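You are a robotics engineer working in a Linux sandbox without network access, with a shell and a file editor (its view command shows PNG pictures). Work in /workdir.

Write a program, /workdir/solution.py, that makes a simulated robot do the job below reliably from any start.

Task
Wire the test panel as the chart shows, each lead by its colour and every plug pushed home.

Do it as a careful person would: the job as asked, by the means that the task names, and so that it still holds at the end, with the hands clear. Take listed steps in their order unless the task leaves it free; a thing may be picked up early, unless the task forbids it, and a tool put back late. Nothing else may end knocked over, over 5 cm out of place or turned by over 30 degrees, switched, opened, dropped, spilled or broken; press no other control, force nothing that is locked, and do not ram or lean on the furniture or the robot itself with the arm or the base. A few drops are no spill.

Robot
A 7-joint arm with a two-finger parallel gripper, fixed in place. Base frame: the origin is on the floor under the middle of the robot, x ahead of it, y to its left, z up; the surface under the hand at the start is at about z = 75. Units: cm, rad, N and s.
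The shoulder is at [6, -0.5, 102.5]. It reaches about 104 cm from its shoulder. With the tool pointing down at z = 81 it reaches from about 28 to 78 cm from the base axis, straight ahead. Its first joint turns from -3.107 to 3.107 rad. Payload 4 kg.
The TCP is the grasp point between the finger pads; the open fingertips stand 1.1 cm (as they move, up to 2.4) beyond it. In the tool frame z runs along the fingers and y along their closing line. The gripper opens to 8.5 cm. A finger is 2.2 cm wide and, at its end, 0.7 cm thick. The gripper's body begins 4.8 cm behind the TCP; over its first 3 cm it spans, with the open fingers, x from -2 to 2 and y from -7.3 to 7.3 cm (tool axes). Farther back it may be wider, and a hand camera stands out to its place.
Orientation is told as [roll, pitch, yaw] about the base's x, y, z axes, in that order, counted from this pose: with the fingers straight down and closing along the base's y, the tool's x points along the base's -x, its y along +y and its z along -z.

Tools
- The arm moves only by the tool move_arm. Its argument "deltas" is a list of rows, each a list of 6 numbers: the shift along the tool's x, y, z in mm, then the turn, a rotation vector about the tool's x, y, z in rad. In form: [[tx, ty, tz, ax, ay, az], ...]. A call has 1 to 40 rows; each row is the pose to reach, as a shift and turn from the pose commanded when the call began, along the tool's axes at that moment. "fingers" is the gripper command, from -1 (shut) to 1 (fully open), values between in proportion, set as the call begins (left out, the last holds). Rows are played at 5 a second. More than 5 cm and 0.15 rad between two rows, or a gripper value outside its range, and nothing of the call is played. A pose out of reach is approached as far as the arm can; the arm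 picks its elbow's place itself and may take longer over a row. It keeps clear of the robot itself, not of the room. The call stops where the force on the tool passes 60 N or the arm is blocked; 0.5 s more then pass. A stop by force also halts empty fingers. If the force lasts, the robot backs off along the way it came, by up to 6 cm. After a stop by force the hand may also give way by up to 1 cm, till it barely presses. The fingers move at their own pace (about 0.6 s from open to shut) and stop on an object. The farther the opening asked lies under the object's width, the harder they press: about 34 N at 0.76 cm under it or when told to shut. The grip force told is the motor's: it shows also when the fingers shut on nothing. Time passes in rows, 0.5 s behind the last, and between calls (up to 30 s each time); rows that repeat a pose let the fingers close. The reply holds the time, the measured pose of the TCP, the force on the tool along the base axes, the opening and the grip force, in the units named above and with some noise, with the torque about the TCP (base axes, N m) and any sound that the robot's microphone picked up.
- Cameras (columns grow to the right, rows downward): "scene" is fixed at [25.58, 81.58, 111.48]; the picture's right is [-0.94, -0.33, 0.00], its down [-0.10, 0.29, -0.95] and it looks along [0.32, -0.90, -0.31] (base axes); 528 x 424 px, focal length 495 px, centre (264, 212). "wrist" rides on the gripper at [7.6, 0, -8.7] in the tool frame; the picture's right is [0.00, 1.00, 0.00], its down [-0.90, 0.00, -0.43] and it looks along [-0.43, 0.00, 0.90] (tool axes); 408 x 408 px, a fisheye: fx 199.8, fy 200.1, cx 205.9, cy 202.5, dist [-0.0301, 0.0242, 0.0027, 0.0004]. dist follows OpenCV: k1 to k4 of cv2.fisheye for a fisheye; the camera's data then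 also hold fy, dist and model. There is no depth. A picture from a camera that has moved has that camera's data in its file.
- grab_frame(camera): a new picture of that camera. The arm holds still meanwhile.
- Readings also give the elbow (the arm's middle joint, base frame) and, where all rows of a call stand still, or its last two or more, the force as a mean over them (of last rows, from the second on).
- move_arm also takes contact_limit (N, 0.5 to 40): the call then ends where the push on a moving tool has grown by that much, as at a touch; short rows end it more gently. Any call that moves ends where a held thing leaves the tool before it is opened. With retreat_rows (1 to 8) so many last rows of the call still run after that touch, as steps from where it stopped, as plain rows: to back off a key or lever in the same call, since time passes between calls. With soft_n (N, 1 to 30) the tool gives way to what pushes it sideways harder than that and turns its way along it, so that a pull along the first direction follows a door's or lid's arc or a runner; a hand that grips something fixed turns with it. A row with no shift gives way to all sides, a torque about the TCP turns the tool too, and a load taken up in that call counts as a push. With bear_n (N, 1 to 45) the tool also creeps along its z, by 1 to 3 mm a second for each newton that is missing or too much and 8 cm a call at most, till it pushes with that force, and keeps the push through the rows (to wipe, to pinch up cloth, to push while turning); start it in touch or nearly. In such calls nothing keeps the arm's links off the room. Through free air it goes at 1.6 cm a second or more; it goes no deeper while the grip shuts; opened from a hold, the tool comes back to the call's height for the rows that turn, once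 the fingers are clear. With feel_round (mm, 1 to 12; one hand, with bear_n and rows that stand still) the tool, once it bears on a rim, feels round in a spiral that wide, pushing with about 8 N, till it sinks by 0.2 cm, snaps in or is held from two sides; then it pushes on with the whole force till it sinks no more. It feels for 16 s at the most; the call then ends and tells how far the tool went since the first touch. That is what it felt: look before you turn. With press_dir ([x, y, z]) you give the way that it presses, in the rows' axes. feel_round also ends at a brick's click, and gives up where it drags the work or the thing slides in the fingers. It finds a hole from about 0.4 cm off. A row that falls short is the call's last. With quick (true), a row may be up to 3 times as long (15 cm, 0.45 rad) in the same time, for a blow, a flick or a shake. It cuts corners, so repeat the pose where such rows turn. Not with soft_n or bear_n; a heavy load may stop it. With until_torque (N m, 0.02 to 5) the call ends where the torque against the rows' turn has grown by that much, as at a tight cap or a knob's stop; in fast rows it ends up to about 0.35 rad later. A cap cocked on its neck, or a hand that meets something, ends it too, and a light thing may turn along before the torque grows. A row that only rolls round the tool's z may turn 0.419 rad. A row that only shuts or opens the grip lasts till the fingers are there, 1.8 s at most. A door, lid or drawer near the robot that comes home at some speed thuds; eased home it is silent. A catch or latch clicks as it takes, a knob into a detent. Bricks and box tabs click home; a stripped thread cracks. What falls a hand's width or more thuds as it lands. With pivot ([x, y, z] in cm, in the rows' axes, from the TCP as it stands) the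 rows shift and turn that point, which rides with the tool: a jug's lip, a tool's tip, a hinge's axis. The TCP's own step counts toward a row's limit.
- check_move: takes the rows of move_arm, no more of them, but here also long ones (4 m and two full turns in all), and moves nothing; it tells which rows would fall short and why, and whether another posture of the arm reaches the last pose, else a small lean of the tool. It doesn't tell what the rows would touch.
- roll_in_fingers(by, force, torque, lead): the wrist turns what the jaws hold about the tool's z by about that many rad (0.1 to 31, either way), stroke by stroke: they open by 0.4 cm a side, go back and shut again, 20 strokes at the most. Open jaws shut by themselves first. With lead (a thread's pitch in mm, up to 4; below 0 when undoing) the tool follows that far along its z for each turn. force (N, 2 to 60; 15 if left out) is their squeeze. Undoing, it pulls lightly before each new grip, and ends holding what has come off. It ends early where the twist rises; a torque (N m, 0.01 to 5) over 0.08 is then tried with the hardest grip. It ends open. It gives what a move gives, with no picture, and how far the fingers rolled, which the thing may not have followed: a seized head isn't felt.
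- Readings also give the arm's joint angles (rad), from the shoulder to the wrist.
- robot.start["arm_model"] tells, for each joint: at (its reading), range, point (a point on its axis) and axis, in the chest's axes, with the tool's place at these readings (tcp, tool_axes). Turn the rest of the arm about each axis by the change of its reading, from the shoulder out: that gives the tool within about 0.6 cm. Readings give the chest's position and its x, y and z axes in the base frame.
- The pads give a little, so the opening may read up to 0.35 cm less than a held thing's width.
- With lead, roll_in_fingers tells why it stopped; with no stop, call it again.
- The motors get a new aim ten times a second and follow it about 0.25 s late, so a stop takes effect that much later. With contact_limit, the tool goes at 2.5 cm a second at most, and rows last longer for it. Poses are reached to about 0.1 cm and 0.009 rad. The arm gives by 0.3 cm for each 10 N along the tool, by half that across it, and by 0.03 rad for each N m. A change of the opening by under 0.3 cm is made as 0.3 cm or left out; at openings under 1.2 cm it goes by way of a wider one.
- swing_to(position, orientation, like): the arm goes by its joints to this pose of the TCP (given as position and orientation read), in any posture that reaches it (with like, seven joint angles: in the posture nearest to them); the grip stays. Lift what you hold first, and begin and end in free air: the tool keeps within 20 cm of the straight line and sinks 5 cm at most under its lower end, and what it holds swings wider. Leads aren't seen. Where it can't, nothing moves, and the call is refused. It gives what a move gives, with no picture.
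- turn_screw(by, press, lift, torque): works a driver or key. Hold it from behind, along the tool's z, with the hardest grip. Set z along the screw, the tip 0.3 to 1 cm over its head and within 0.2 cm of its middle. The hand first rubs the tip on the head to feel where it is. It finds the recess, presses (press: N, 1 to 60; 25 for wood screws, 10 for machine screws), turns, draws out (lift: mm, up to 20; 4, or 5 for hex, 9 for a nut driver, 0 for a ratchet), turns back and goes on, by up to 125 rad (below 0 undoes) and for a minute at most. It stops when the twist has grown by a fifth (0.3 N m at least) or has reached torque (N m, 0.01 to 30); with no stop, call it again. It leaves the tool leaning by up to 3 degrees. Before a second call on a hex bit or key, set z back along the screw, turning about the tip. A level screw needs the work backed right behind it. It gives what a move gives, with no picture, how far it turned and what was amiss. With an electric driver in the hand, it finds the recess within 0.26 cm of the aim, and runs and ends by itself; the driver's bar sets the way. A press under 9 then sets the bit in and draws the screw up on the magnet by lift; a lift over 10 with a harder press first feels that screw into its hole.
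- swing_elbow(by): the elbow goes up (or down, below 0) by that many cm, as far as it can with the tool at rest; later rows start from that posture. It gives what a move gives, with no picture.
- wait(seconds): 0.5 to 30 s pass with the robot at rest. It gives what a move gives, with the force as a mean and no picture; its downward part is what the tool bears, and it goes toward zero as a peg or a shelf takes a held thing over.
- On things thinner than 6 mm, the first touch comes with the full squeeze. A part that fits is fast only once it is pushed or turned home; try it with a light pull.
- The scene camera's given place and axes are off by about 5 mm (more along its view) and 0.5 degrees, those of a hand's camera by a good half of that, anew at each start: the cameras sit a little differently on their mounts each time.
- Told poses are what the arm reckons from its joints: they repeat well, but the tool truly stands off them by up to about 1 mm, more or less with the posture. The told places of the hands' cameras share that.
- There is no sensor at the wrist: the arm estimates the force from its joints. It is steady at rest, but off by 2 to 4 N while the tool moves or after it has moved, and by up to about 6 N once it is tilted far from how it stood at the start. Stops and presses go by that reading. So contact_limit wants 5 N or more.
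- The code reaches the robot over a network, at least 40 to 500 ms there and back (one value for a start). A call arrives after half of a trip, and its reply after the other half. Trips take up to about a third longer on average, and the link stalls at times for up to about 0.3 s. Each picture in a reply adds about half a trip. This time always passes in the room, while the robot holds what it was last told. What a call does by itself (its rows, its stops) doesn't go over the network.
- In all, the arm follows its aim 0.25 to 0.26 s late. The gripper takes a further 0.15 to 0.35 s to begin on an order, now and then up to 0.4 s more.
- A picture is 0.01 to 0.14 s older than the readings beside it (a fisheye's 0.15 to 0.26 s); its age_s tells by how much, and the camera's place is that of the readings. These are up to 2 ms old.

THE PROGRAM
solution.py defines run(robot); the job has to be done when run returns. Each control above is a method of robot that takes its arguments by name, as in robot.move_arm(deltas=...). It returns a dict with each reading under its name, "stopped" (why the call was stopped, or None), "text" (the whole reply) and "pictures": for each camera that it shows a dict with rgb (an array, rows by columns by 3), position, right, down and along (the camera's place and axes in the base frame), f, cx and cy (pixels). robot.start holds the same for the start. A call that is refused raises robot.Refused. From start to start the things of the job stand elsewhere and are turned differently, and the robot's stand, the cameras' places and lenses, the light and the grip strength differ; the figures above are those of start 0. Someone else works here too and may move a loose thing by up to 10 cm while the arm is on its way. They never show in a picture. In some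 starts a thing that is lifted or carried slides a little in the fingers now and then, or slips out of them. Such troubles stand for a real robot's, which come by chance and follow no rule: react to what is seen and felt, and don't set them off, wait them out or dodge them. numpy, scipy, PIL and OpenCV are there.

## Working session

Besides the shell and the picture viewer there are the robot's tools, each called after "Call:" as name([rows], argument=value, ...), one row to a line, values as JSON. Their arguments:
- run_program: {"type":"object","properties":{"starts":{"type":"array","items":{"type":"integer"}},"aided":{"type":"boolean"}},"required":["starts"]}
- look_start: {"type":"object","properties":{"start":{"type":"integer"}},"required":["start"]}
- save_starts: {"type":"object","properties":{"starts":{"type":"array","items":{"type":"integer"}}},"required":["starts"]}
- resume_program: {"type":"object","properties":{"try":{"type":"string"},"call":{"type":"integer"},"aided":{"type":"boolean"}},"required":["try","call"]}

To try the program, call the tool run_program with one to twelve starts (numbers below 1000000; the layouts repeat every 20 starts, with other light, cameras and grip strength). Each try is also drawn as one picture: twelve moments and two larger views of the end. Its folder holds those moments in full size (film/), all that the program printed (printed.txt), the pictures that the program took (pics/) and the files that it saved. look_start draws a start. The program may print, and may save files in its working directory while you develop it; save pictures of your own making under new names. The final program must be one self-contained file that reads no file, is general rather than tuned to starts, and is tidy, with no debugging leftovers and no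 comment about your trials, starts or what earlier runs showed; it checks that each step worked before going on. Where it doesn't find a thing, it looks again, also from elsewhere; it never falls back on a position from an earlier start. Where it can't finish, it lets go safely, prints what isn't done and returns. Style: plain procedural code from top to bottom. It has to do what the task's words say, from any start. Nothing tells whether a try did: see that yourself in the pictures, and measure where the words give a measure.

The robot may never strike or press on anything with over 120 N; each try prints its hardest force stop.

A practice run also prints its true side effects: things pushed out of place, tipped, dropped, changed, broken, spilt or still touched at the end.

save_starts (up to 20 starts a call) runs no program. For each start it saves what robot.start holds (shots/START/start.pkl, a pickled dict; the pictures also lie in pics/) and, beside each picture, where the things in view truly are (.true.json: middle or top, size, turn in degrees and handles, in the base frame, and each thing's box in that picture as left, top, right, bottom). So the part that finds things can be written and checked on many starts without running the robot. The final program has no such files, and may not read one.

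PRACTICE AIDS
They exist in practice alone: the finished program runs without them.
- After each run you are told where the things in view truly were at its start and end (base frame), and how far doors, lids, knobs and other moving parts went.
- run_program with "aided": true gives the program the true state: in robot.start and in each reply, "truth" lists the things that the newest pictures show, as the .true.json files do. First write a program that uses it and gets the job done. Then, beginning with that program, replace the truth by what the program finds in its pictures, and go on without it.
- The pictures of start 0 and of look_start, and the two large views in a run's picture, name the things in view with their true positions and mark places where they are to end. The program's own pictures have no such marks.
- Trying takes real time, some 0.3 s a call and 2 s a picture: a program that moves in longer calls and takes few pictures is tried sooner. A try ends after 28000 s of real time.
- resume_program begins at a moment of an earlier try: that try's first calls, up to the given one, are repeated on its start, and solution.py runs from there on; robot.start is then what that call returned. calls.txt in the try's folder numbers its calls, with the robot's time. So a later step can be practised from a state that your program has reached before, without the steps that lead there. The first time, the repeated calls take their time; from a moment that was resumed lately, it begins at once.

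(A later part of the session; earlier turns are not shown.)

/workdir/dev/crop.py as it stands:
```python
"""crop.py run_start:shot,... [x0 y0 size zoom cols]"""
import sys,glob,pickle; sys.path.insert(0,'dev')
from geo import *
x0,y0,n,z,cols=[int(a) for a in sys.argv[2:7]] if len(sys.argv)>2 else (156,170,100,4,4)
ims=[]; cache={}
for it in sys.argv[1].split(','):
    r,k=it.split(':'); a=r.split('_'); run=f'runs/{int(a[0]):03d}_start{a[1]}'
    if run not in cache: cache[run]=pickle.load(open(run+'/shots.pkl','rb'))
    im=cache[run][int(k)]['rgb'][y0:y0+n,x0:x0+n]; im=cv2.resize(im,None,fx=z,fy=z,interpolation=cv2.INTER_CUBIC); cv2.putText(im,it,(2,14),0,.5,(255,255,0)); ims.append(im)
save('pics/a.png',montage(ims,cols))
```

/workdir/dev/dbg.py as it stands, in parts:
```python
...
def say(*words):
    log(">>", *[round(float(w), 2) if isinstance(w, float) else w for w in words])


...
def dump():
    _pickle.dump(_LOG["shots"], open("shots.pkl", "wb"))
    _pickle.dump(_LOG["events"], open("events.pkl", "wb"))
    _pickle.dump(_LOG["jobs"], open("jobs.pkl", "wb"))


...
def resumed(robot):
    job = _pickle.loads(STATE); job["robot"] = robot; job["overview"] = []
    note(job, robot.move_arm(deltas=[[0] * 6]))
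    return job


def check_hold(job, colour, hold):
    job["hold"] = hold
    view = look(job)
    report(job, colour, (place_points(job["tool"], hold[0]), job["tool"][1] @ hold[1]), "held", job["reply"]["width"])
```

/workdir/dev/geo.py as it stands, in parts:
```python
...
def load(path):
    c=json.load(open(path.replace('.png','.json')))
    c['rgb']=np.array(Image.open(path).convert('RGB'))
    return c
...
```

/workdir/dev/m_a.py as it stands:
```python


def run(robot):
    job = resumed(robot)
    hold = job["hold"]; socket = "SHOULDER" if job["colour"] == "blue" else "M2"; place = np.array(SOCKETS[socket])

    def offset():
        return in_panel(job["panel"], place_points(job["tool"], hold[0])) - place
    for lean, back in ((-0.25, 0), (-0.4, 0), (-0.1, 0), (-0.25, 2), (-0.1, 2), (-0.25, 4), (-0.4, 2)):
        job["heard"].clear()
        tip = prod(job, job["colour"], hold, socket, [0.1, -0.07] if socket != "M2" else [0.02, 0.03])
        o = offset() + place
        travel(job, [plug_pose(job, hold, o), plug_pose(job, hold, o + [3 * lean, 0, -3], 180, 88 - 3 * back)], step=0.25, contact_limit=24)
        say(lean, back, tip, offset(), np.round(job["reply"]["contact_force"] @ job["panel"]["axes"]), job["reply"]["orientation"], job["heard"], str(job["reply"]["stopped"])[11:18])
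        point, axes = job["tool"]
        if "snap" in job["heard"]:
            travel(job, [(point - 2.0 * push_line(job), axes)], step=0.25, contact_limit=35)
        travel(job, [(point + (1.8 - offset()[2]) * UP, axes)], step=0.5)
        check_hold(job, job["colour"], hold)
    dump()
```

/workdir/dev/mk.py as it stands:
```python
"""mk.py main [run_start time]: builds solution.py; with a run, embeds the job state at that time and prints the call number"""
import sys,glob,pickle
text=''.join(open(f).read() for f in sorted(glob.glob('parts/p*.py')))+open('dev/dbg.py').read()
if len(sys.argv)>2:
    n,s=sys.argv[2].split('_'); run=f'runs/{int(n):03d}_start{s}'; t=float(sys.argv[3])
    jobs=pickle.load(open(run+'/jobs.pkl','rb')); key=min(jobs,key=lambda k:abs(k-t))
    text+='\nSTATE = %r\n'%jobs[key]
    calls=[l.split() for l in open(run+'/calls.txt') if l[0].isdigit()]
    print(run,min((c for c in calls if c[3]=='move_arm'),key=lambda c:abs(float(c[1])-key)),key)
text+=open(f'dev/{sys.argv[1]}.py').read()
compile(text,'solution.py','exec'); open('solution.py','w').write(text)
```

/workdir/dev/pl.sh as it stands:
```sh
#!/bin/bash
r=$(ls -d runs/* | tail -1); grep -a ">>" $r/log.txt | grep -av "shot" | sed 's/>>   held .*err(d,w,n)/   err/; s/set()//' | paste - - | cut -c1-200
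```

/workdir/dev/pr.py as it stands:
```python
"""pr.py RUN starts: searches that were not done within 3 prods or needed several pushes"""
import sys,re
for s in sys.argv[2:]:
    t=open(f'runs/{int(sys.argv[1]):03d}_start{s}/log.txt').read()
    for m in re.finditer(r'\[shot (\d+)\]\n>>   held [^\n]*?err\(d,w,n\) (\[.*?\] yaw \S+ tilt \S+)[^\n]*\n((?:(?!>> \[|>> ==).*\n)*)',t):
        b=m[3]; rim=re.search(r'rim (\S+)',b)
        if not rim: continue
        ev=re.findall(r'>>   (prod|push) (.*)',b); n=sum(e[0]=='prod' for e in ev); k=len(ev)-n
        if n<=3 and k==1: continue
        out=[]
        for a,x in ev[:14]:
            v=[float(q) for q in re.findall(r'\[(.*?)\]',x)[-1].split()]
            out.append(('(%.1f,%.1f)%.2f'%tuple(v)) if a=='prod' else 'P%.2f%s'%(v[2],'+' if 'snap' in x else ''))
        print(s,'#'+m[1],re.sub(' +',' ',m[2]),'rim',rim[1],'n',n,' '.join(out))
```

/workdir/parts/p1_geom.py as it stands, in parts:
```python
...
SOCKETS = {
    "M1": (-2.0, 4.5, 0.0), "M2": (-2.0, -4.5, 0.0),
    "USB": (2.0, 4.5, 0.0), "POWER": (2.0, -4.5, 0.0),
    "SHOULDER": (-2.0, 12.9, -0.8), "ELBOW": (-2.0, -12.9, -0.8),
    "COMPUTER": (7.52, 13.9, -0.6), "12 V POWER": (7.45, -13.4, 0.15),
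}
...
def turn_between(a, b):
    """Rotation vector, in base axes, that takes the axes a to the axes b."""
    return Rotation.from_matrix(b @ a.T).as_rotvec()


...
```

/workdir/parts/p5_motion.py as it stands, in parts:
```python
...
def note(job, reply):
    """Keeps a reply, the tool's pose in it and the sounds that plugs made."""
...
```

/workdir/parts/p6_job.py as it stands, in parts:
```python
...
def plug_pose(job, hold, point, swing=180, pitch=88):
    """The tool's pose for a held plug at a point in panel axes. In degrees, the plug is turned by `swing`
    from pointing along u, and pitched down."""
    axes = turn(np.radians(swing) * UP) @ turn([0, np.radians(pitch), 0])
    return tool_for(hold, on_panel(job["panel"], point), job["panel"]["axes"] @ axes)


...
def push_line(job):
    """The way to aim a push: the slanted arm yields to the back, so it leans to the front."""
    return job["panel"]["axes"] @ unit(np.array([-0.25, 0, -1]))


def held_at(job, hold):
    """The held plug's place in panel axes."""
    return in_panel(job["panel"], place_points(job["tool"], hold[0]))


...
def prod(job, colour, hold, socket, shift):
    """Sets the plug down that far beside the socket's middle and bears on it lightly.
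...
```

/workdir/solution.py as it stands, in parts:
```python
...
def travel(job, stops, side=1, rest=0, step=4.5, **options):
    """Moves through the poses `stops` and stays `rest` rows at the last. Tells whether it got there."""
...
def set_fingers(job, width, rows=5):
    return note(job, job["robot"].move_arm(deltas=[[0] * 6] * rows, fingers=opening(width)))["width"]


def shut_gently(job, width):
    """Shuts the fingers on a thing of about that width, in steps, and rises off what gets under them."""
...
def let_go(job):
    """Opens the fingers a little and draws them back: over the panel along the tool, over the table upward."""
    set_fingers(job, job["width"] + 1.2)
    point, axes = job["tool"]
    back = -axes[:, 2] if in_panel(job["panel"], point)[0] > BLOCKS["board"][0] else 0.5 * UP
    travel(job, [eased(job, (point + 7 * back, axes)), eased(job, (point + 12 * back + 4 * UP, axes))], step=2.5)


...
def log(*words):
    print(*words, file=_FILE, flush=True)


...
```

```bash
cd /workdir; cp -r parts parts_v36; python3 dev/sm.py 36 8 10 11 13 16 17 18 19 22 24 25 34; python3 dev/pr.py 36 8 10 11 13 16 17 18 19 22 24 25 34; cat > dev/hist.py <<'EOF'
"""hist.py RUN START colour u v: the true pose of the plug near that socket over time"""
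import sys,pickle; import numpy as np
sh=pickle.load(open(f'runs/{int(sys.argv[1]):03d}_start{sys.argv[2]}/shots.pkl','rb')); last=None
for i,s in enumerate(sh):
    if not s['panel'] or not s['truth']: continue
    for t in s['truth']:
        p=(np.array(t['centre'])-s['panel']['at'])@s['panel']['axes']
        if t['name']==sys.argv[3]+' plug' and np.hypot(p[0]-float(sys.argv[4]),p[1]-float(sys.argv[5]))<1.5:
            now=np.array([*p,t['tilt']/20])
            if last is None or abs(now-last).max()>0.11: print(i,'t%.0f'%s['time'],p.round(2),t['tilt']); last=now
EOF
python3 dev/hist.py 36 16 red 2 -4.5; python3 dev/hist.py 36 17 red 2 -4.5; grep -a "pop\|doubt\|shares" runs/036_start1[67]/log.txt | cut -c1-250
```

```text
8 
  WHI: #5a T30/7.5-IN; #14b (-12,8)r0p7h179-d4-IN3; 
  RED: #21a T30/8.4-IN; #30b (-14,0)r0p21h174-d5-IN2; 
  BLU: #37a T26/6.5-IN; #46b (-15,13)r-2p-5h156-d4-badgrip1.2; #50b (-15,14)r100p-5h160-noplan; #53b PULL-T20/9.5-IN; #56b (-14,13)r0p16h171-IN; 
  YEL: #63a T20/15-IN; #71b (-12,-3)r-5p3h149-IN;
10 
  WHI: #5a d2-T30/7.5-IN; #16b (-12,9)r-43p3h177-noplan; #19b PULL-T30/-3.5-IN; #22b (-14,4)r-9p23h177-IN2; 
  RED: #29a T30/8.4-IN; #38b (-14,-1)r-1p11h162-IN; 
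  BLU: #45a T26/6.5-IN; #54b (-17,9)r4p2h174-IN5!!!!; 
  YEL: #61a T20/15-IN; #69b (-13,-4)r-3p3h151-IN;
11 
  WHI: #5a T30/7.5-IN; #14b (-12,8)r1p9h181-IN2; 
  RED: #21a T30/8.4-IN; #30b (-14,2)r2p21h186-IN2; 
  BLU: #37a T26/6.5-IN; #46b (-17,8)r-10p12h173-IN; 
  YEL: #53a T20/15-IN; #62b (-12,0)r-7p3h139-d3-IN;
13 
  WHI: #5a T30/7.5-IN; #14b (-13,9)r-1p16h166-IN5!!; 
  RED: #21a T30/8.4-IN!; #29b (-14,1)r-1p21h169-IN; 
  BLU: #36a T26/6.5-IN; #45b (-16,8)r1p0h178-IN; 
  YEL: #52a T20/15-T20/12-IN5!!!!!!!; #64b (-14,-4)r-2p3h155-IN;
16 
  WHI: #5a T30/7.5-IN; #14b (-15,8)r0p22h168-d3-IN2; 
  RED: #21a T30/8.4-IN!; #30b (-14,1)r70p11h156-IN; 
  BLU: #37a T26/6.5-IN; #46b (-16,9)r116p10h180-noplan; #49b PULL-T20/9.5-IN; #52b (-16,13)r113p5h162-noplan; #55b PULL-T26/-3.4-IN; #58b (-18,2)r1p11h181-IN2; 
  YEL: #65a T20/15-IN; #73b (-13,-1)r11p22h175-IN;
17 
  WHI: #5a T30/7.5-IN; #14b (-15,4)r-2p21h180-IN2; 
  RED: #21a T30/8.4-T26/4-IN13!!!!!!; #32b (-13,-2)r22p20h175-IN2-DOUBT{'USB', '12 V POWER', 'COMPUTER', 'POWER'}; 
  BLU: #41a T26/6.5-IN; #50b (-14,10)r-4p0h172-IN; 
  YEL: #57a T20/15-IN; #66b (-13,-1)r0p20h174-IN;
18 
  WHI: #5a T30/7.5-IN2; #14b (-12,9)r0p11h171-IN; 
  RED: #21a T30/8.4-IN; #29b (-13,0)r-1p14h157-IN; 
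  BLU: #36a T26/6.5-IN2!!; #45b (-16,9)r0p0h177-IN; 
  YEL: #52a T20/15-LOST; #60a T20/12-IN3!!; #69b (-13,-4)r-41p21h168-IN;
19 
  WHI: #5a d2-T30/7.5-IN; #14b (-12,10)r0p16h168-IN; 
  RED: #21a T30/8.4-IN; #29b (-14,-1)r0p21h176-IN; 
  BLU: #36a T26/6.5-IN7!!!!; #45b (-17,12)r-27p1h167-d5-IN3; 
  YEL: #52a T20/15-IN2!!; #60b (-13,-3)r-8p3h150-IN;
22 
  WHI: #5a T30/7.5-IN; #14b (-13,9)r0p11h168-IN2; 
  RED: #21a T30/8.4-IN; #29b (-13,0)r0p13h157-IN2; 
  BLU: #37a T26/6.5-IN; #46b (-16,9)r0p0h176-IN; 
  YEL: #53a T20/15-IN2!; #62b (-12,-3)r-7p3h150-IN;
24 
  WHI: #5a T30/7.5-IN; #14b (-14,7)r-2p23h173-IN2; 
  RED: #21a T30/8.4-IN; #30b (-14,1)r0p21h170-IN; 
  BLU: #37a T26/6.5-IN; #46b (-17,8)r0p11h168-IN; 
  YEL: #53a T20/15-IN; #62b (-13,-4)r0p3h151-IN;
25 
  WHI: #5a T30/7.5-IN; #14b (-12,8)r0p11h174-IN; 
  RED: #21a T30/8.4-IN; #30b (-15,2)r22p25h182-IN; 
  BLU: #37a T26/6.5-IN; #48b (-16,9)r0p0h179-IN; 
  YEL: #55a T20/15-IN; #63b (-8,-2)r0p-25h3-nofit; #65b (-8,-2)r147p-42h5-noplan; #67b PULL-T20/12-IN!; #70b (-12,-2)r8p23h186-IN!;
34 
  WHI: #5a T30/7.5-IN; #14b (-14,9)r1p15h169-IN2; 
  RED: #21a T30/8.4-IN; #29b (-13,4)r-2p22h167-d2-IN; 
  BLU: #36a T26/6.5-IN; #45b (-16,9)r-1p0h177-d2-IN; 
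  YEL: #52a T20/15-IN; #60b (-13,-3)r-10p4h150-IN;
10 #60 [-0.03 0.01 0.01] yaw 0.1 tilt -3.0 rim 0.19 n 5 (0.2,0.0)-0.63 P0.36 P0.31 (-0.0,0.0)0.17 (-0.3,0.0)0.19 (0.3,-0.0)-0.65 P0.35 P0.28 (0.2,0.1)-0.63 P0.08+
13 #20 [ 0. -0.02 -0.1 ] yaw 0.4 tilt -4.1 rim 0.05 n 5 (-0.1,0.0)0.03 (0.2,0.1)-0.31 P0.44 P0.25 (-0.1,-0.1)-0.01 (-0.3,-0.0)0.02 (0.2,0.0)-0.45 P0.01+
13 #28 [-0.21 0. 0.01] yaw 0.2 tilt -4.2 rim 0.18 n 1 (0.1,-0.0)-0.26 P0.58 P0.15+
13 #60 [-0.18 0.02 0.07] yaw 0.4 tilt -3.9 rim 0.21 n 4 (0.1,0.0)-0.41 P0.78 P0.70 (-0.2,0.0)0.14 (0.1,-0.0)-0.46 P0.74 P0.63 (0.1,0.0)-0.51 P0.64 P0.59
13 #63 [-0.16 0.04 0.03] yaw -0.1 tilt -1.8 rim 0.16 n 1 (-0.0,0.0)-0.60 P0.41 P0.01+
16 #29 [-0.03 -0.24 0.15] yaw -0.3 tilt -1.3 rim 0.13 n 1 (0.1,-0.1)-0.36 P0.30 P-0.10+
17 #28 [-0.2 -0.01 -0.02] yaw 0.2 tilt -7.4 rim 0.2 n 11 (0.2,-0.0)-0.19 P0.61 P-0.05 (-0.2,0.0)-0.35 (-0.1,-0.1)-0.39 (-0.1,0.1)-0.37 (-0.0,0.1)-0.39 (-0.4,-0.1)-0.36 (0.2,0.0)-0.82 P0.12 P-0.00 (-0.3,-0.2)-0.36 (-0.0,-0.1)-0.42 (-0.4,0.1)-0.38
18 #44 [-0.16 0.18 0.05] yaw -0.2 tilt -4.8 rim 0.17 n 2 (0.0,0.0)-0.54 P0.60 P0.52 (-0.1,-0.0)-0.63 P0.07+
18 #68 [-0.19 0.12 0.14] yaw 0.1 tilt -2.3 rim 0.16 n 3 (-0.0,0.0)-0.65 P0.53 P0.24 (0.1,0.1)0.11 (-0.2,0.0)-0.63 P0.11+
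19 #44 [-0.13 -0.01 0.13] yaw -0.7 tilt -5.9 rim 0.15 n 7 (-0.1,-0.0)-0.50 P0.69 P0.58 (-0.0,-0.0)-0.17 (0.1,0.0)-0.04 (-0.1,-0.0)-0.56 P0.58 P0.48 (-0.0,0.2)0.11 (0.1,-0.2)0.09 (-0.1,-0.1)-0.72 P-0.04+
19 #59 [-0.15 0.04 0.06] yaw 0.8 tilt -3.2 rim 0.25 n 2 (0.1,-0.0)-0.43 P0.70 P0.58 (-0.0,0.0)-0.55 P0.12+
22 #61 [ 0. -0.1 0.2] yaw 1.2 tilt -0.3 rim -0.12 n 2 (-0.1,-0.0)-0.16 (-0.0,0.1)-0.82 P0.20 P-0.23+
25 #69 [-0.19 0.12 0.06] yaw 0.6 tilt -1.0 rim 0.13 n 1 (0.0,-0.1)-0.67 P0.21 P0.03+
25 #76 [-0.13 0.04 -0.1 ] yaw 0.3 tilt -1.9 rim 0.13 n 1 (0.1,-0.1)-0.72 P0.45 P-0.01+
29 t233 [ 2.2  -4.47  3.81] 3
30 t257 [ 2.1  -4.47  1.71] 3
28 t244 [ 2.13 -4.39  3.68] 9
29 t370 [ 2.13 -4.49  1.78] 3
31 t383 [ 1.93 -4.49  4.18] 3
32 t415 [ 2.13 -4.49  1.58] 2
37 t457 [ 2.03 -4.69  1.68] 4
38 t464 [ 1.73 -3.79  1.58] 11
42 t619 [ 1.83 -3.99  1.68] 6
runs/036_start16/log.txt:   t439.1 [-3.1   4.58  4.99] [ 0.01 -0.7   0.  ] F [-2.2, 0.9, 1.5] w 1.48 q [0.84 0.74 0.35 1.82 1.4  0.16 1.14] el 133.38 pop 
runs/036_start16/log.txt:>>   pulled [0.5  0.11 1.92] {'snap', 'pop'} 1.48
runs/036_start16/log.txt:   t509.3 [-3.14  4.48  4.96] [-0.  -0.7  0. ] F [-1.4, 0.5, -0.1] w 1.48 q [0.75 0.73 0.21 1.82 1.5  0.26 1.09] el 133.8 pop 
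runs/036_start16/log.txt:>>   pulled [ 0.5  -0.04  1.95] {'snap', 'pop'} 1.48
runs/036_start16/log.txt:>> shares {'M1': 1.0, 'M2': 1.0, 'USB': 1.0, 'POWER': 1.0, 'SHOULDER': 1.0, 'ELBOW': 1.0, 'COMPUTER': 0.99, '12 V POWER': 0.99}
runs/036_start16/log.txt:>>   doubtful set() {'snap'}
runs/036_start17/log.txt:   t463.7 [  5.52 -13.42   5.46] [-0.   -0.67  0.  ] F [0.7, -0.4, -1.2] w 1.12 q [-0.05  0.74 -0.18  1.75  1.65  0.15  1.5 ] el 133.8 pop 
runs/036_start17/log.txt:>>   push 12 V POWER 1 24 [ 0.15 -0.01 -0.23] {'snap', 'pop'}
runs/036_start17/log.txt:>> shares {'M1': 0.0, 'M2': 0.0, 'USB': 1.0, 'POWER': 0.88, 'SHOULDER': 0.0, 'ELBOW': 0.0, 'COMPUTER': 1.0, '12 V POWER': 0.99}
runs/036_start17/log.txt:>>   doubtful {'USB', '12 V POWER', 'COMPUTER', 'POWER'} {'snap', 'pop'}
runs/036_start17/log.txt:>> shares {'M1': 1.0, 'M2': 1.0, 'USB': 1.0, 'POWER': 0.97, 'SHOULDER': 1.0, 'ELBOW': 1.0, 'COMPUTER': 0.98, '12 V POWER': 0.99}
runs/036_start17/log.txt:>>   doubtful set() {'snap'}
```

```bash
cd /workdir && F='s/stopped in row/st/; s/: the force on the tool.*//; s/ q \[.*el [0-9.]*//'; echo 16; awk '/\[shot 29\]/,/\[scene 30\]/' runs/036_start16/log.txt | sed "$F" | cut -c1-170 | tail -13; echo 17; awk '/\[shot 28\]/,/===== blue 0/' runs/036_start17/log.txt | sed "$F" | cut -c1-170 | grep -a ">>\|pop\|snap" | grep -av "prod\|shot" | head -60; python3 - <<'EOF'
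import pickle,numpy as np
for s in (16,17):
    sh=pickle.load(open(f'/workdir/runs/036_start{s}/shots.pkl','rb'))
    print(s,[(i,t['centre'][2],t['tilt']) for i,x in enumerate(sh) for t in x['truth'] or [] if x['panel'] and t['name']=='red plug' and np.linalg.norm(((np.array(t['centre'])-x['panel']['at'])@x['panel']['axes'])[:2]-[2,-4.5])<1.5][:14], sh[-1]['panel']['at'])
EOF
```

```text
16
   t239.3 [ 0.16 -5.43  3.96] [ 0.   -0.66 -0.  ] F [-0.8, 1.9, 3.0] w 1.12  st 11
>>   rim 0.13
   t241.2 [ 0.16 -4.47  4.56] [ 0.   -0.66  0.  ] F [-3.4, 1.2, 2.2] w 1.09  
   t242.5 [ 0.16 -4.57  4.31] [-0.   -0.66  0.01] F [-1.6, 2.9, 3.0] w 1.09  
   t246.1 [ 0.18 -4.56  3.44] [-0.   -0.68  0.01] F [1.8, 2.0, 4.3] w 1.09  st 14
>>   prod [-0.02  0.  ] [ 0.05 -0.06 -0.36]
   t249.2 [ 0.19 -4.54  3.24] [ 0.01 -0.66 -0.01] F [-0.8, 1.0, 3.6] w 1.12  st 12
>>   push POWER 0 24 [-0.   -0.02  0.3 ] set()
   t252.8 [ 0.26 -4.51  2.84] [ 0.01 -0.66 -0.01] F [-3.6, 1.4, 5.1] w 1.12 snap st 14
>>   push POWER 0 32 [ 0.07 -0.   -0.1 ] {'snap'}
   t254.8 [ 0.3  -4.48  2.76] [ 0.01 -0.66 -0.01] F [-1.1, 4.1, 2.9] w 2.31  
   t256.9 [-6.97 -4.5  16.28] [ 0.01 -0.66 -0.01] F [-1.6, 1.2, 0.0] w 2.31  
>> [scene 30] POWER in t257 [-13.5   0.5  -3.4] y49 t80; [ 2.1 -4.5  1.7] y89 t3;
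17
>>   held [ 2.1 -4.4  3.9] rpy  err(d,w,n) [-0.2  -0.01 -0.02] yaw 0.2 tilt -7.4 1.12
>>   rim 0.2
>>   push POWER 0 24 [ 0.19 -0.02  0.61] set()
>>   push POWER 0 32 [ 0.25 -0.01 -0.05] set()
>>   rim -0.38
>>   push POWER 5 24 [ 0.23 -0.01  0.12] set()
>>   push POWER 5 32 [ 0.26 -0.01 -0.  ] set()
>>   rim -0.35
>>   push POWER 3 24 [ 0.23 -0.01  0.02] set()
>>   push POWER 3 32 [ 0.23  0.01 -0.05] set()
>>   held [ 2.3 -4.5  1.4] rpy  err(d,w,n) [ 0.42  0.02 -0.17] yaw -0.2 tilt -0.8 1.09
>>   trail (26, 4, 4, 2, 175)
>> [scene 30] hang t376 [-18.2  -1.6  -1.2] y65 t1; [-22.3  -0.6  22.7] y84 t71;
>>   held [ 2.  -4.4  3.8] rpy  err(d,w,n) [ 0.39 -0.06 -0.11] yaw 0.4 tilt -0.8 1.09
>>   rim -0.37
   t409.9 [ 0.41 -4.49  2.72] [ 0.   -0.65 -0.01] F [0.1, -0.2, 1.3] w 1.09 snap st 12
>>   push POWER 1 24 [ 0.14  0.01 -0.22] {'snap'}
>> [scene 32] POWER in t415 [-13.5  -2.5  -3.3] y73 t71; [ 2.1 -4.5  1.6] y89 t2;
>> ===== red 1 ['POWER']
>>   spotted red 0.74 [-14.76  -2.16  -3.87]
>>   faces [-13.4  -2.4  -3.5] rpy [ 22.  20. 175.] err(d,w,n) [ 0.03 -0.11 -0.11] yaw 3.5 tilt -0.7 [(2.5, 21, 0.98), (3.1, 37, 0.99)]
>>   plans [0.5, 0.8, 0.9]
>>   plan 0.53 open 2.4 slant 50 up 0.87 stretch 67.38
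>>   confirm 0.99 0.03 [-0.01  0.05 -0.  ]
>>   gripped 1.12 short [-0.04  0.02  0.02]
>>   held [-14.   -1.5   1.2] rpy [ 22.  20. 175.] err(d,w,n) [ 0.05 -0.06 -0.11] yaw 0.2 tilt 0.2 1.12
   t463.7 [  5.52 -13.42   5.46] [-0.   -0.67  0.  ] F [0.7, -0.4, -1.2] w 1.12 pop 
>>   held [  7.4 -13.4   4. ] rpy  err(d,w,n) [ 0.11  0.02 -0.1 ] yaw 0.2 tilt -0.3 1.12
>>   rim -0.19
   t490.2 [  5.83 -13.41   2.85] [ 0.   -0.65 -0.  ] F [-0.5, 1.1, 1.0] w 1.09 snap st 14
>>   push 12 V POWER 1 24 [ 0.15 -0.01 -0.23] {'snap', 'pop'}
>> [scene 39] 12 V POWER in t495 [  7.5 -13.4   1.4] y89 t1; [ 1.7 -3.8  1.6] y-89 t11;
>> shares {'M1': 0.0, 'M2': 0.0, 'USB': 1.0, 'POWER': 0.88, 'SHOULDER': 0.0, 'ELBOW': 0.0, 'COMPUTER': 1.0, '12 V POWER': 0.99}
>>   doubtful {'USB', '12 V POWER', 'COMPUTER', 'POWER'} {'snap', 'pop'}
>>   regrip USB 1.6 [0.03 0.   0.03]
>>   regrip COMPUTER 1.6 [-0.01 -0.    0.11]
>>   regrip POWER 1.25 [-0.01  0.55  0.13]
>>   regrip 12 V POWER 1.09 [-0.03 -0.02 -0.05]
>> ===== blue 0 []
16 [(29, 83.2, 3), (30, 81.1, 3), (31, 81.1, 3), (32, 81.1, 3), (33, 81.1, 3), (34, 81.1, 3), (35, 81.1, 3), (36, 81.1, 4), (37, 81.1, 4), (38, 81.1, 4), (39, 81.1, 4), (40, 81.1, 4), (41, 81.1, 4), (42, 81.1, 4)] [66.48406272 21.86481404 79.388632  ]
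17 [(28, 83.1, 9), (29, 81.2, 3), (31, 83.6, 3), (32, 81.0, 2), (33, 81.0, 2), (34, 81.0, 2), (35, 81.0, 2), (36, 81.0, 2), (37, 81.1, 4), (38, 81.0, 11), (39, 81.0, 11), (40, 81.0, 11), (41, 81.0, 11), (42, 81.1, 6)] [66.56256029 16.78668396 79.4202506 ]
```

```bash
cd /workdir && cat > dev/m_p.py <<'EOF'
def rock(job, hold, force, swing):
    axes = job["tool"][1]
    lean = turn_between(axes, plug_pose(job, hold, held_at(job, hold), 180, 89)[1]) @ axes
    rows = [[0, 0, 0, *(lean * min(k / 3, 1) + [0, swing * np.sin(np.pi * max(k - 8, 0) / 6) * (k < 32), 0]).tolist()] for k in range(1, 37)]
    note(job, job["robot"].move_arm(deltas=rows, bear_n=force, press_dir=(push_line(job) @ axes).tolist(), pivot=hold[0].tolist()))


def run(robot):
    job = resumed(robot)
    hold = job["hold"]; socket = SOCK; colour = job["colour"]; place = np.array(SOCKETS[socket])
    for force, swing in LIMIT:
        job["heard"].clear()
        for shift in SHIFTS:
            tip = prod(job, colour, hold, socket, shift)
            if tip[2] < -0.12:
                break
        t0 = job["reply"]["time"]
        rock(job, hold, force, swing)
        say(force, swing, tip, held_at(job, hold) - place, np.round(job["reply"]["contact_force"] @ job["panel"]["axes"]), job["reply"]["orientation"], job["heard"], job["reply"]["time"] - t0, str(job["reply"]["stopped"])[11:48])
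        check_hold(job, colour, hold)
        if "snap" in job["heard"]:
            break
    dump()
EOF
cat > dev/pp.sh <<'EOF'
#!/bin/bash
(echo; echo; echo "SOCK = '$3'"; echo "LIMIT = $4"; echo "SHIFTS = $5"; cat dev/m_p.py) > dev/m_a.py; python3 dev/mk.py m_a $1 $2
EOF
for x in "13 60" "17 28" "19 44" "10 60"; do set -- $x; awk "/\[shot $2\]/{f=1} f&&/>>   rim/{print p; exit} {p=\$0}" runs/036_start$1/log.txt | cut -c1-30; done; grep -a -A4 "shot 60\]" runs/036_start13/log.txt | cut -c1-50
```

```text
   t573.7 [ -3.81 -13.79   3.4
   t251.0 [ 0.22 -5.41  4.01] 
   t383.3 [-3.79  3.54  4.17] 
   t495.9 [-3.93 12.05  3.32] 
>> [shot 60]
>>   held [ -1.9 -12.8   2.8] rpy  err(d,w,n) [-0.
   t569.2 [ -3.78 -13.8    4.02] [ 0.   -0.66  0. 
   t570.6 [ -3.73 -13.8    3.77] [ 0.   -0.66  0. 
   t573.7 [ -3.81 -13.79   3.49] [-0.   -0.67  0.0
```

```bash
cd /workdir && L="[(20,0),(20,0.06),(24,0.1)]"; dev/pp.sh 36_17 251.0 POWER "$L" "[(0.1,0),(0.2,0),(0,0)]"; cp solution.py /tmp/s17.py; dev/pp.sh 36_19 383.3 M1 "$L" "[(-0.05,0),(-0.15,0),(0.05,0)]"; cp solution.py /tmp/s19.py; dev/pp.sh 36_10 495.9 SHOULDER "$L" "[(0.2,0),(0.1,0),(0.3,0)]"; cp solution.py /tmp/s10.py; dev/pp.sh 36_13 573.7 ELBOW "$L" "[(0,0),(0.1,0),(-0.1,0)]"
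```

```text
runs/036_start17 ['108', '251.0', 's', 'move_arm'] 251.0
runs/036_start19 ['163', '383.3', 's', 'move_arm'] 383.3
runs/036_start10 ['245', '495.9', 's', 'move_arm'] 495.9
runs/036_start13 ['248', '573.7', 's', 'move_arm'] 573.7
```

Call:
resume_program(try="runs/036_start13", call=248, aided=true)

```text
start 13: the program ran to its end; ended at 591 s after 6 calls; force stops 0; side effects: yellow drive lead b is still touched; picture: runs/037_start13/film.png
truly, at the start (base frame, cm): blue lead middle [45.3, -4.1, 75.4]; blue plug middle [44.9, 10.7, 75.6], turned 2.0 degrees; blue plug middle [45.8, -18.9, 75.6], turned 2.0 degrees; yellow lead middle [37.3, 24.9, 75.4]; yellow plug middle [40.3, 39.4, 75.6], turned -12.0 degrees; yellow plug middle [34.1, 10.4, 75.6], turned -12.0 degrees; white lead middle [56.1, -2.9, 75.3]; white plug middle [57.2, 11.7, 75.4], turned -4.0 degrees; white plug middle [55.2, -17.6, 75.4], turned -4.0 degrees; red lead middle [56.8, 36.0, 75.3]; red plug middle [59.0, 50.5, 75.5], turned -9.0 degrees; red plug middle [54.4, 21.5, 75.5], turned -9.0 degrees
truly, at the end (base frame, cm): blue lead middle [67.5, 25.8, 84.8]; blue plug middle [64.6, 29.7, 79.9], turned -90.0 degrees; blue plug middle [64.6, 21.3, 80.7], turned -90.0 degrees; yellow lead middle [64.2, 7.2, 78.9]; yellow plug middle [54.0, 14.0, 75.8], turned -118.0 degrees; yellow plug middle [64.6, 3.9, 79.8], turned -90.0 degrees; white lead middle [74.1, 24.1, 84.7]; white plug middle [74.2, 30.7, 80.3], turned -90.0 degrees; white plug middle [68.6, 21.3, 80.9], turned -91.0 degrees; red lead middle [72.0, 9.4, 83.7]; red plug middle [68.7, 12.3, 80.9], turned 90.0 degrees; red plug middle [74.1, 3.4, 80.8], turned 90.0 degrees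; wiring chart middle [89.0, 9.2, 88.3], turned -93.0 degrees
```

```bash
cd /workdir && dev/pl.sh; cp /tmp/s17.py solution.py
```

```text
>> 20 0 [-0.06 -0.01 -0.7 ] [-0.11  0.   -0.1 ] [ 4. -1. 19.] [0.002, -0.701, 0.002] {'snap'} 8.0 	   err [-0.02  0.03  0.04] yaw 0.2 tilt -0.8 1.48
```

Call:
resume_program(try="runs/036_start17", call=108, aided=true)

```text
start 17: the program ran to its end; ended at 284 s after 11 calls; force stops 0; side effects: red drive lead b is still touched; red drive lead is still touched; picture: runs/038_start17/film.png
truly, at the start (base frame, cm): blue lead middle [44.1, -3.8, 75.4]; blue plug middle [46.1, 10.9, 75.6], turned -7.0 degrees; blue plug middle [42.3, -18.6, 75.6], turned -7.0 degrees; yellow lead middle [45.5, 34.0, 75.3]; yellow plug middle [48.7, 48.5, 75.6], turned -12.0 degrees; yellow plug middle [42.8, 19.4, 75.6], turned -9.0 degrees; white lead middle [55.2, -3.4, 75.3]; white plug middle [54.2, 11.2, 75.4], turned 4.0 degrees; white plug middle [56.3, -18.1, 75.4], turned 4.0 degrees; red lead middle [49.5, 34.4, 75.5]; red plug middle [43.8, 47.9, 75.6], turned 22.0 degrees; red plug middle [54.9, 20.7, 75.5], turned 21.0 degrees
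truly, at the end (base frame, cm): blue lead middle [44.1, -3.8, 75.4]; blue plug middle [46.0, 10.9, 75.6], turned -7.0 degrees; blue plug middle [42.3, -18.6, 75.6], turned -7.0 degrees; yellow lead middle [45.5, 34.0, 75.4]; yellow plug middle [48.7, 48.5, 75.6], turned -12.0 degrees; yellow plug middle [42.7, 19.4, 75.6], turned -9.0 degrees; white lead middle [72.0, 24.5, 83.5]; white plug middle [74.1, 30.7, 80.3], turned -90.0 degrees; white plug middle [68.6, 21.3, 80.8], turned -91.0 degrees; red lead middle [64.8, 13.2, 80.5]; red plug middle [52.9, 16.7, 76.1], turned -116.0 degrees; red plug middle [68.4, 12.2, 81.1], turned -90.0 degrees; wiring chart middle [89.1, 20.1, 88.3], turned -93.0 degrees
```

```bash
cd /workdir && dev/pl.sh; cp /tmp/s19.py solution.py
```

```text
>> 20 0 [ 0.18 -0.01 -0.18] [0.17 0.01 0.54] [ 1. -2. 20.] [0.012, -0.7, -0.006]  8.2 	   err [-0.16  0.01  0.06] yaw 0.1 tilt -5.5 1.09
>> 20 0.06 [-0.23  0.01 -0.38] [-0.31 -0.03  0.09] [ 2. -2. 20.] [0.014, -0.695, -0.011] {'snap'} 8.2 	   err [ 0.19 -0.04  0.13] yaw -0.1 tilt -4.4 1.09
```

```bash
cd /workdir && cat > dev/m_p.py <<'EOF'
def rock(job, hold, force, swing):
    axes = job["tool"][1]
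    lean = turn_between(axes, plug_pose(job, hold, held_at(job, hold), 180, 88)[1]) @ axes
    angles = np.interp(np.arange(1, 41), [0, 8, 12, 19, 26, 31, 35, 38], swing * np.array([0, 0, 1, -1, 0.7, -0.5, 0.25, 0]))
    rows = [[0, 0, 0, *(lean + [0, angle, 0]).tolist()] for angle in angles]
    note(job, job["robot"].move_arm(deltas=rows, bear_n=force, press_dir=(push_line(job) @ axes).tolist(), pivot=hold[0].tolist()))


def run(robot):
    job = resumed(robot)
    hold = job["hold"]; socket = SOCK; colour = job["colour"]; place = np.array(SOCKETS[socket])
    job["heard"].clear()
    for shift in SHIFTS:
        tip = prod(job, colour, hold, socket, shift)
        if tip[2] < -0.12:
            break
    for force, swing, fresh in LIMIT:
        t0 = job["reply"]["time"]
        if fresh:
            spot = held_at(job, hold)
            travel(job, [plug_pose(job, hold, spot + [0, 0, 0.1])], rest=2, step=0.3)
            set_fingers(job, job["width"] + 1.0)
            travel(job, [plug_pose(job, hold, [*spot[:2], place[2] + 0.4])], rest=2, step=0.3)
            check_hold(job, colour, hold)
            say("open")
            shut_gently(job, job["width"])
        rock(job, hold, force, swing)
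        say(force, swing, tip, held_at(job, hold) - place, np.round(job["reply"]["contact_force"] @ job["panel"]["axes"]), job["reply"]["orientation"], job["heard"], job["reply"]["time"] - t0, str(job["reply"]["stopped"])[11:48])
        check_hold(job, colour, hold)
    let_go(job)
    dump()
EOF
L="[(20,0.12,0),(20,0.05,1)]";  dev/pp.sh 36_19 383.3 M1 "$L" "[(-0.05,0),(-0.15,0),(0.05,0)]"; cp solution.py /tmp/s19.py; dev/pp.sh 36_10 495.9 SHOULDER "$L" "[(0.2,0),(0.1,0),(0.3,0)]"; cp solution.py /tmp/s10.py; dev/pp.sh 36_13 573.7 ELBOW "$L" "[(0,0),(0.1,0),(-0.1,0)]"; cp solution.py /tmp/s13.py; dev/pp.sh 36_17 251.0 POWER "$L" "[(0.1,0),(0.2,0),(0,0)]"; cat > dev/pl.sh <<'EOF'
#!/bin/bash
r=$(ls -d runs/* | tail -1); grep -a ">>" $r/log.txt | grep -av "shot" | sed 's/>>   held .*err(d,w,n)/   err/; s/set()//' | cut -c1-200
EOF
```

```text
runs/036_start19 ['163', '383.3', 's', 'move_arm'] 383.3
runs/036_start10 ['245', '495.9', 's', 'move_arm'] 495.9
runs/036_start13 ['248', '573.7', 's', 'move_arm'] 573.7
runs/036_start17 ['108', '251.0', 's', 'move_arm'] 251.0
```

Call:
resume_program(try="runs/036_start17", call=108, aided=true)

```text
start 17: the program ran to its end; ended at 295 s after 16 calls; force stops 0; side effects: none; picture: runs/039_start17/film.png
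truly, at the start (base frame, cm): blue lead middle [44.1, -3.8, 75.4]; blue plug middle [46.1, 10.9, 75.6], turned -7.0 degrees; blue plug middle [42.3, -18.6, 75.6], turned -7.0 degrees; yellow lead middle [45.5, 34.0, 75.3]; yellow plug middle [48.7, 48.5, 75.6], turned -12.0 degrees; yellow plug middle [42.8, 19.4, 75.6], turned -9.0 degrees; white lead middle [55.2, -3.4, 75.3]; white plug middle [54.2, 11.2, 75.4], turned 4.0 degrees; white plug middle [56.3, -18.1, 75.4], turned 4.0 degrees; red lead middle [49.5, 34.4, 75.5]; red plug middle [43.8, 47.9, 75.6], turned 22.0 degrees; red plug middle [54.9, 20.7, 75.5], turned 21.0 degrees
truly, at the end (base frame, cm): blue lead middle [44.1, -3.8, 75.4]; blue plug middle [46.0, 10.9, 75.6], turned -7.0 degrees; blue plug middle [42.3, -18.6, 75.6], turned -7.0 degrees; yellow lead middle [45.5, 34.0, 75.4]; yellow plug middle [48.7, 48.5, 75.6], turned -12.0 degrees; yellow plug middle [42.7, 19.4, 75.6], turned -9.0 degrees; white lead middle [72.0, 24.5, 83.5]; white plug middle [74.1, 30.7, 80.3], turned -90.0 degrees; white plug middle [68.6, 21.3, 80.8], turned -91.0 degrees; red lead middle [65.0, 13.2, 80.5]; red plug middle [53.0, 16.8, 76.1], turned -117.0 degrees; red plug middle [68.6, 12.3, 81.1], turned -90.0 degrees; wiring chart middle [89.1, 20.1, 88.3], turned -93.0 degrees
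```

```bash
cd /workdir && dev/pl.sh; cp /tmp/s19.py solution.py
```

```text
>> 20 0.12 [ 0.18 -0.01 -0.18] [-0.12  0.01  0.16] [-0. -2. 21.] [0.007, -0.685, 0.0]  9.0 
   err [0.02 0.   0.12] yaw 0.3 tilt -0.2 1.09
   err [ 0.6  -0.2   0.24] yaw 0.1 tilt 1.9 2.08
>> open
>> 20 0.05 [ 0.18 -0.01 -0.18] [-0.31  0.01 -0.22] [-0. -2. 21.] [0.007, -0.676, -0.007]  20.2 
   err [0.51 0.01 0.3 ] yaw -0.2 tilt 0.3 1.09
```

Call:
resume_program(try="runs/036_start19", call=163, aided=true)

```text
start 19: the program ran to its end; ended at 427 s after 17 calls; force stops 0; side effects: none; picture: runs/040_start19/film.png
truly, at the start (base frame, cm): blue lead middle [7.2, -42.8, 75.4]; blue plug middle [21.9, -41.2, 75.6], turned -83.0 degrees; blue plug middle [-7.6, -44.6, 75.6], turned -83.0 degrees; yellow lead middle [41.6, -44.8, 75.4]; yellow plug middle [56.4, -43.7, 75.6], turned -86.0 degrees; yellow plug middle [26.7, -45.7, 75.6], turned -86.0 degrees; white lead middle [-0.8, -52.2, 75.3]; white plug middle [13.7, -49.9, 75.4], turned -81.0 degrees; white plug middle [-15.2, -54.6, 75.4], turned -81.0 degrees; red lead middle [40.8, -51.2, 75.3]; red plug middle [55.4, -52.5, 75.5], turned -95.0 degrees; red plug middle [26.2, -49.7, 75.5], turned -95.0 degrees
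truly, at the end (base frame, cm): blue lead middle [29.8, -56.7, 79.2]; blue plug middle [26.3, -59.6, 80.7], turned 0.0 degrees; blue plug middle [33.8, -44.5, 75.9], turned -19.0 degrees; yellow lead middle [41.6, -45.3, 75.3]; yellow plug middle [56.4, -43.7, 75.6], turned -86.0 degrees; yellow plug middle [26.8, -45.8, 75.6], turned -96.0 degrees; white lead middle [29.0, -69.1, 84.6]; white plug middle [26.2, -63.6, 80.9], turned -1.0 degrees; white plug middle [35.7, -69.2, 80.3], turned -1.0 degrees; red lead middle [14.5, -67.0, 83.6]; red plug middle [17.3, -63.7, 80.8], turned 0.0 degrees; red plug middle [8.3, -69.1, 80.8], turned 0.0 degrees; wiring chart middle [20.8, -84.6, 88.3], turned 177.0 degrees
```

```bash
cd /workdir && dev/pl.sh; cp /tmp/s10.py solution.py
```

```text
>> 20 0.12 [-0.07 -0.05 -0.49] [-0.3   0.   -0.07] [-1. -2. 22.] [-0.002, -0.681, -1.569] {'snap'} 8.8 
   err [-0.01  0.03  0.2 ] yaw 0.0 tilt 1.0 1.48
   err [0.27 0.01 0.27] yaw 0.4 tilt 2.1 2.49
>> open
>> 20 0.05 [-0.07 -0.05 -0.49] [-0.49  0.02 -0.18] [ 0. -0. 21.] [0.002, -0.667, -1.573] {'snap'} 21.2 
   err [0.21 0.02 0.37] yaw -0.1 tilt 0.8 1.48
```

```bash
cd /workdir && python3 dev/crop.py 36_17:28,39_17:0,39_17:1,36_16:29,36_13:28,36_13:60,36_19:44,36_18:44 106 110 200 2 4; cp pics/a.png pics/b.png; ls runs/039_start17/film; python3 - <<'EOF'
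import cv2,glob
a=[cv2.imread(f) for f in sorted(glob.glob('/workdir/runs/039_start17/film/*'))]
print([x.shape for x in a][-3:])
f=cv2.imread('/workdir/runs/039_start17/film.png'); print(f.shape)
EOF
```

```text
00_248s.png
01_248s.png
02_268s.png
03_268s.png
04_268s.png
05_268s.png
06_288s.png
07_288s.png
08_288s.png
09_288s.png
10_295s.png
11_295s.png
[(400, 640, 3), (400, 640, 3), (400, 640, 3)]
(1000, 1280, 3)
```

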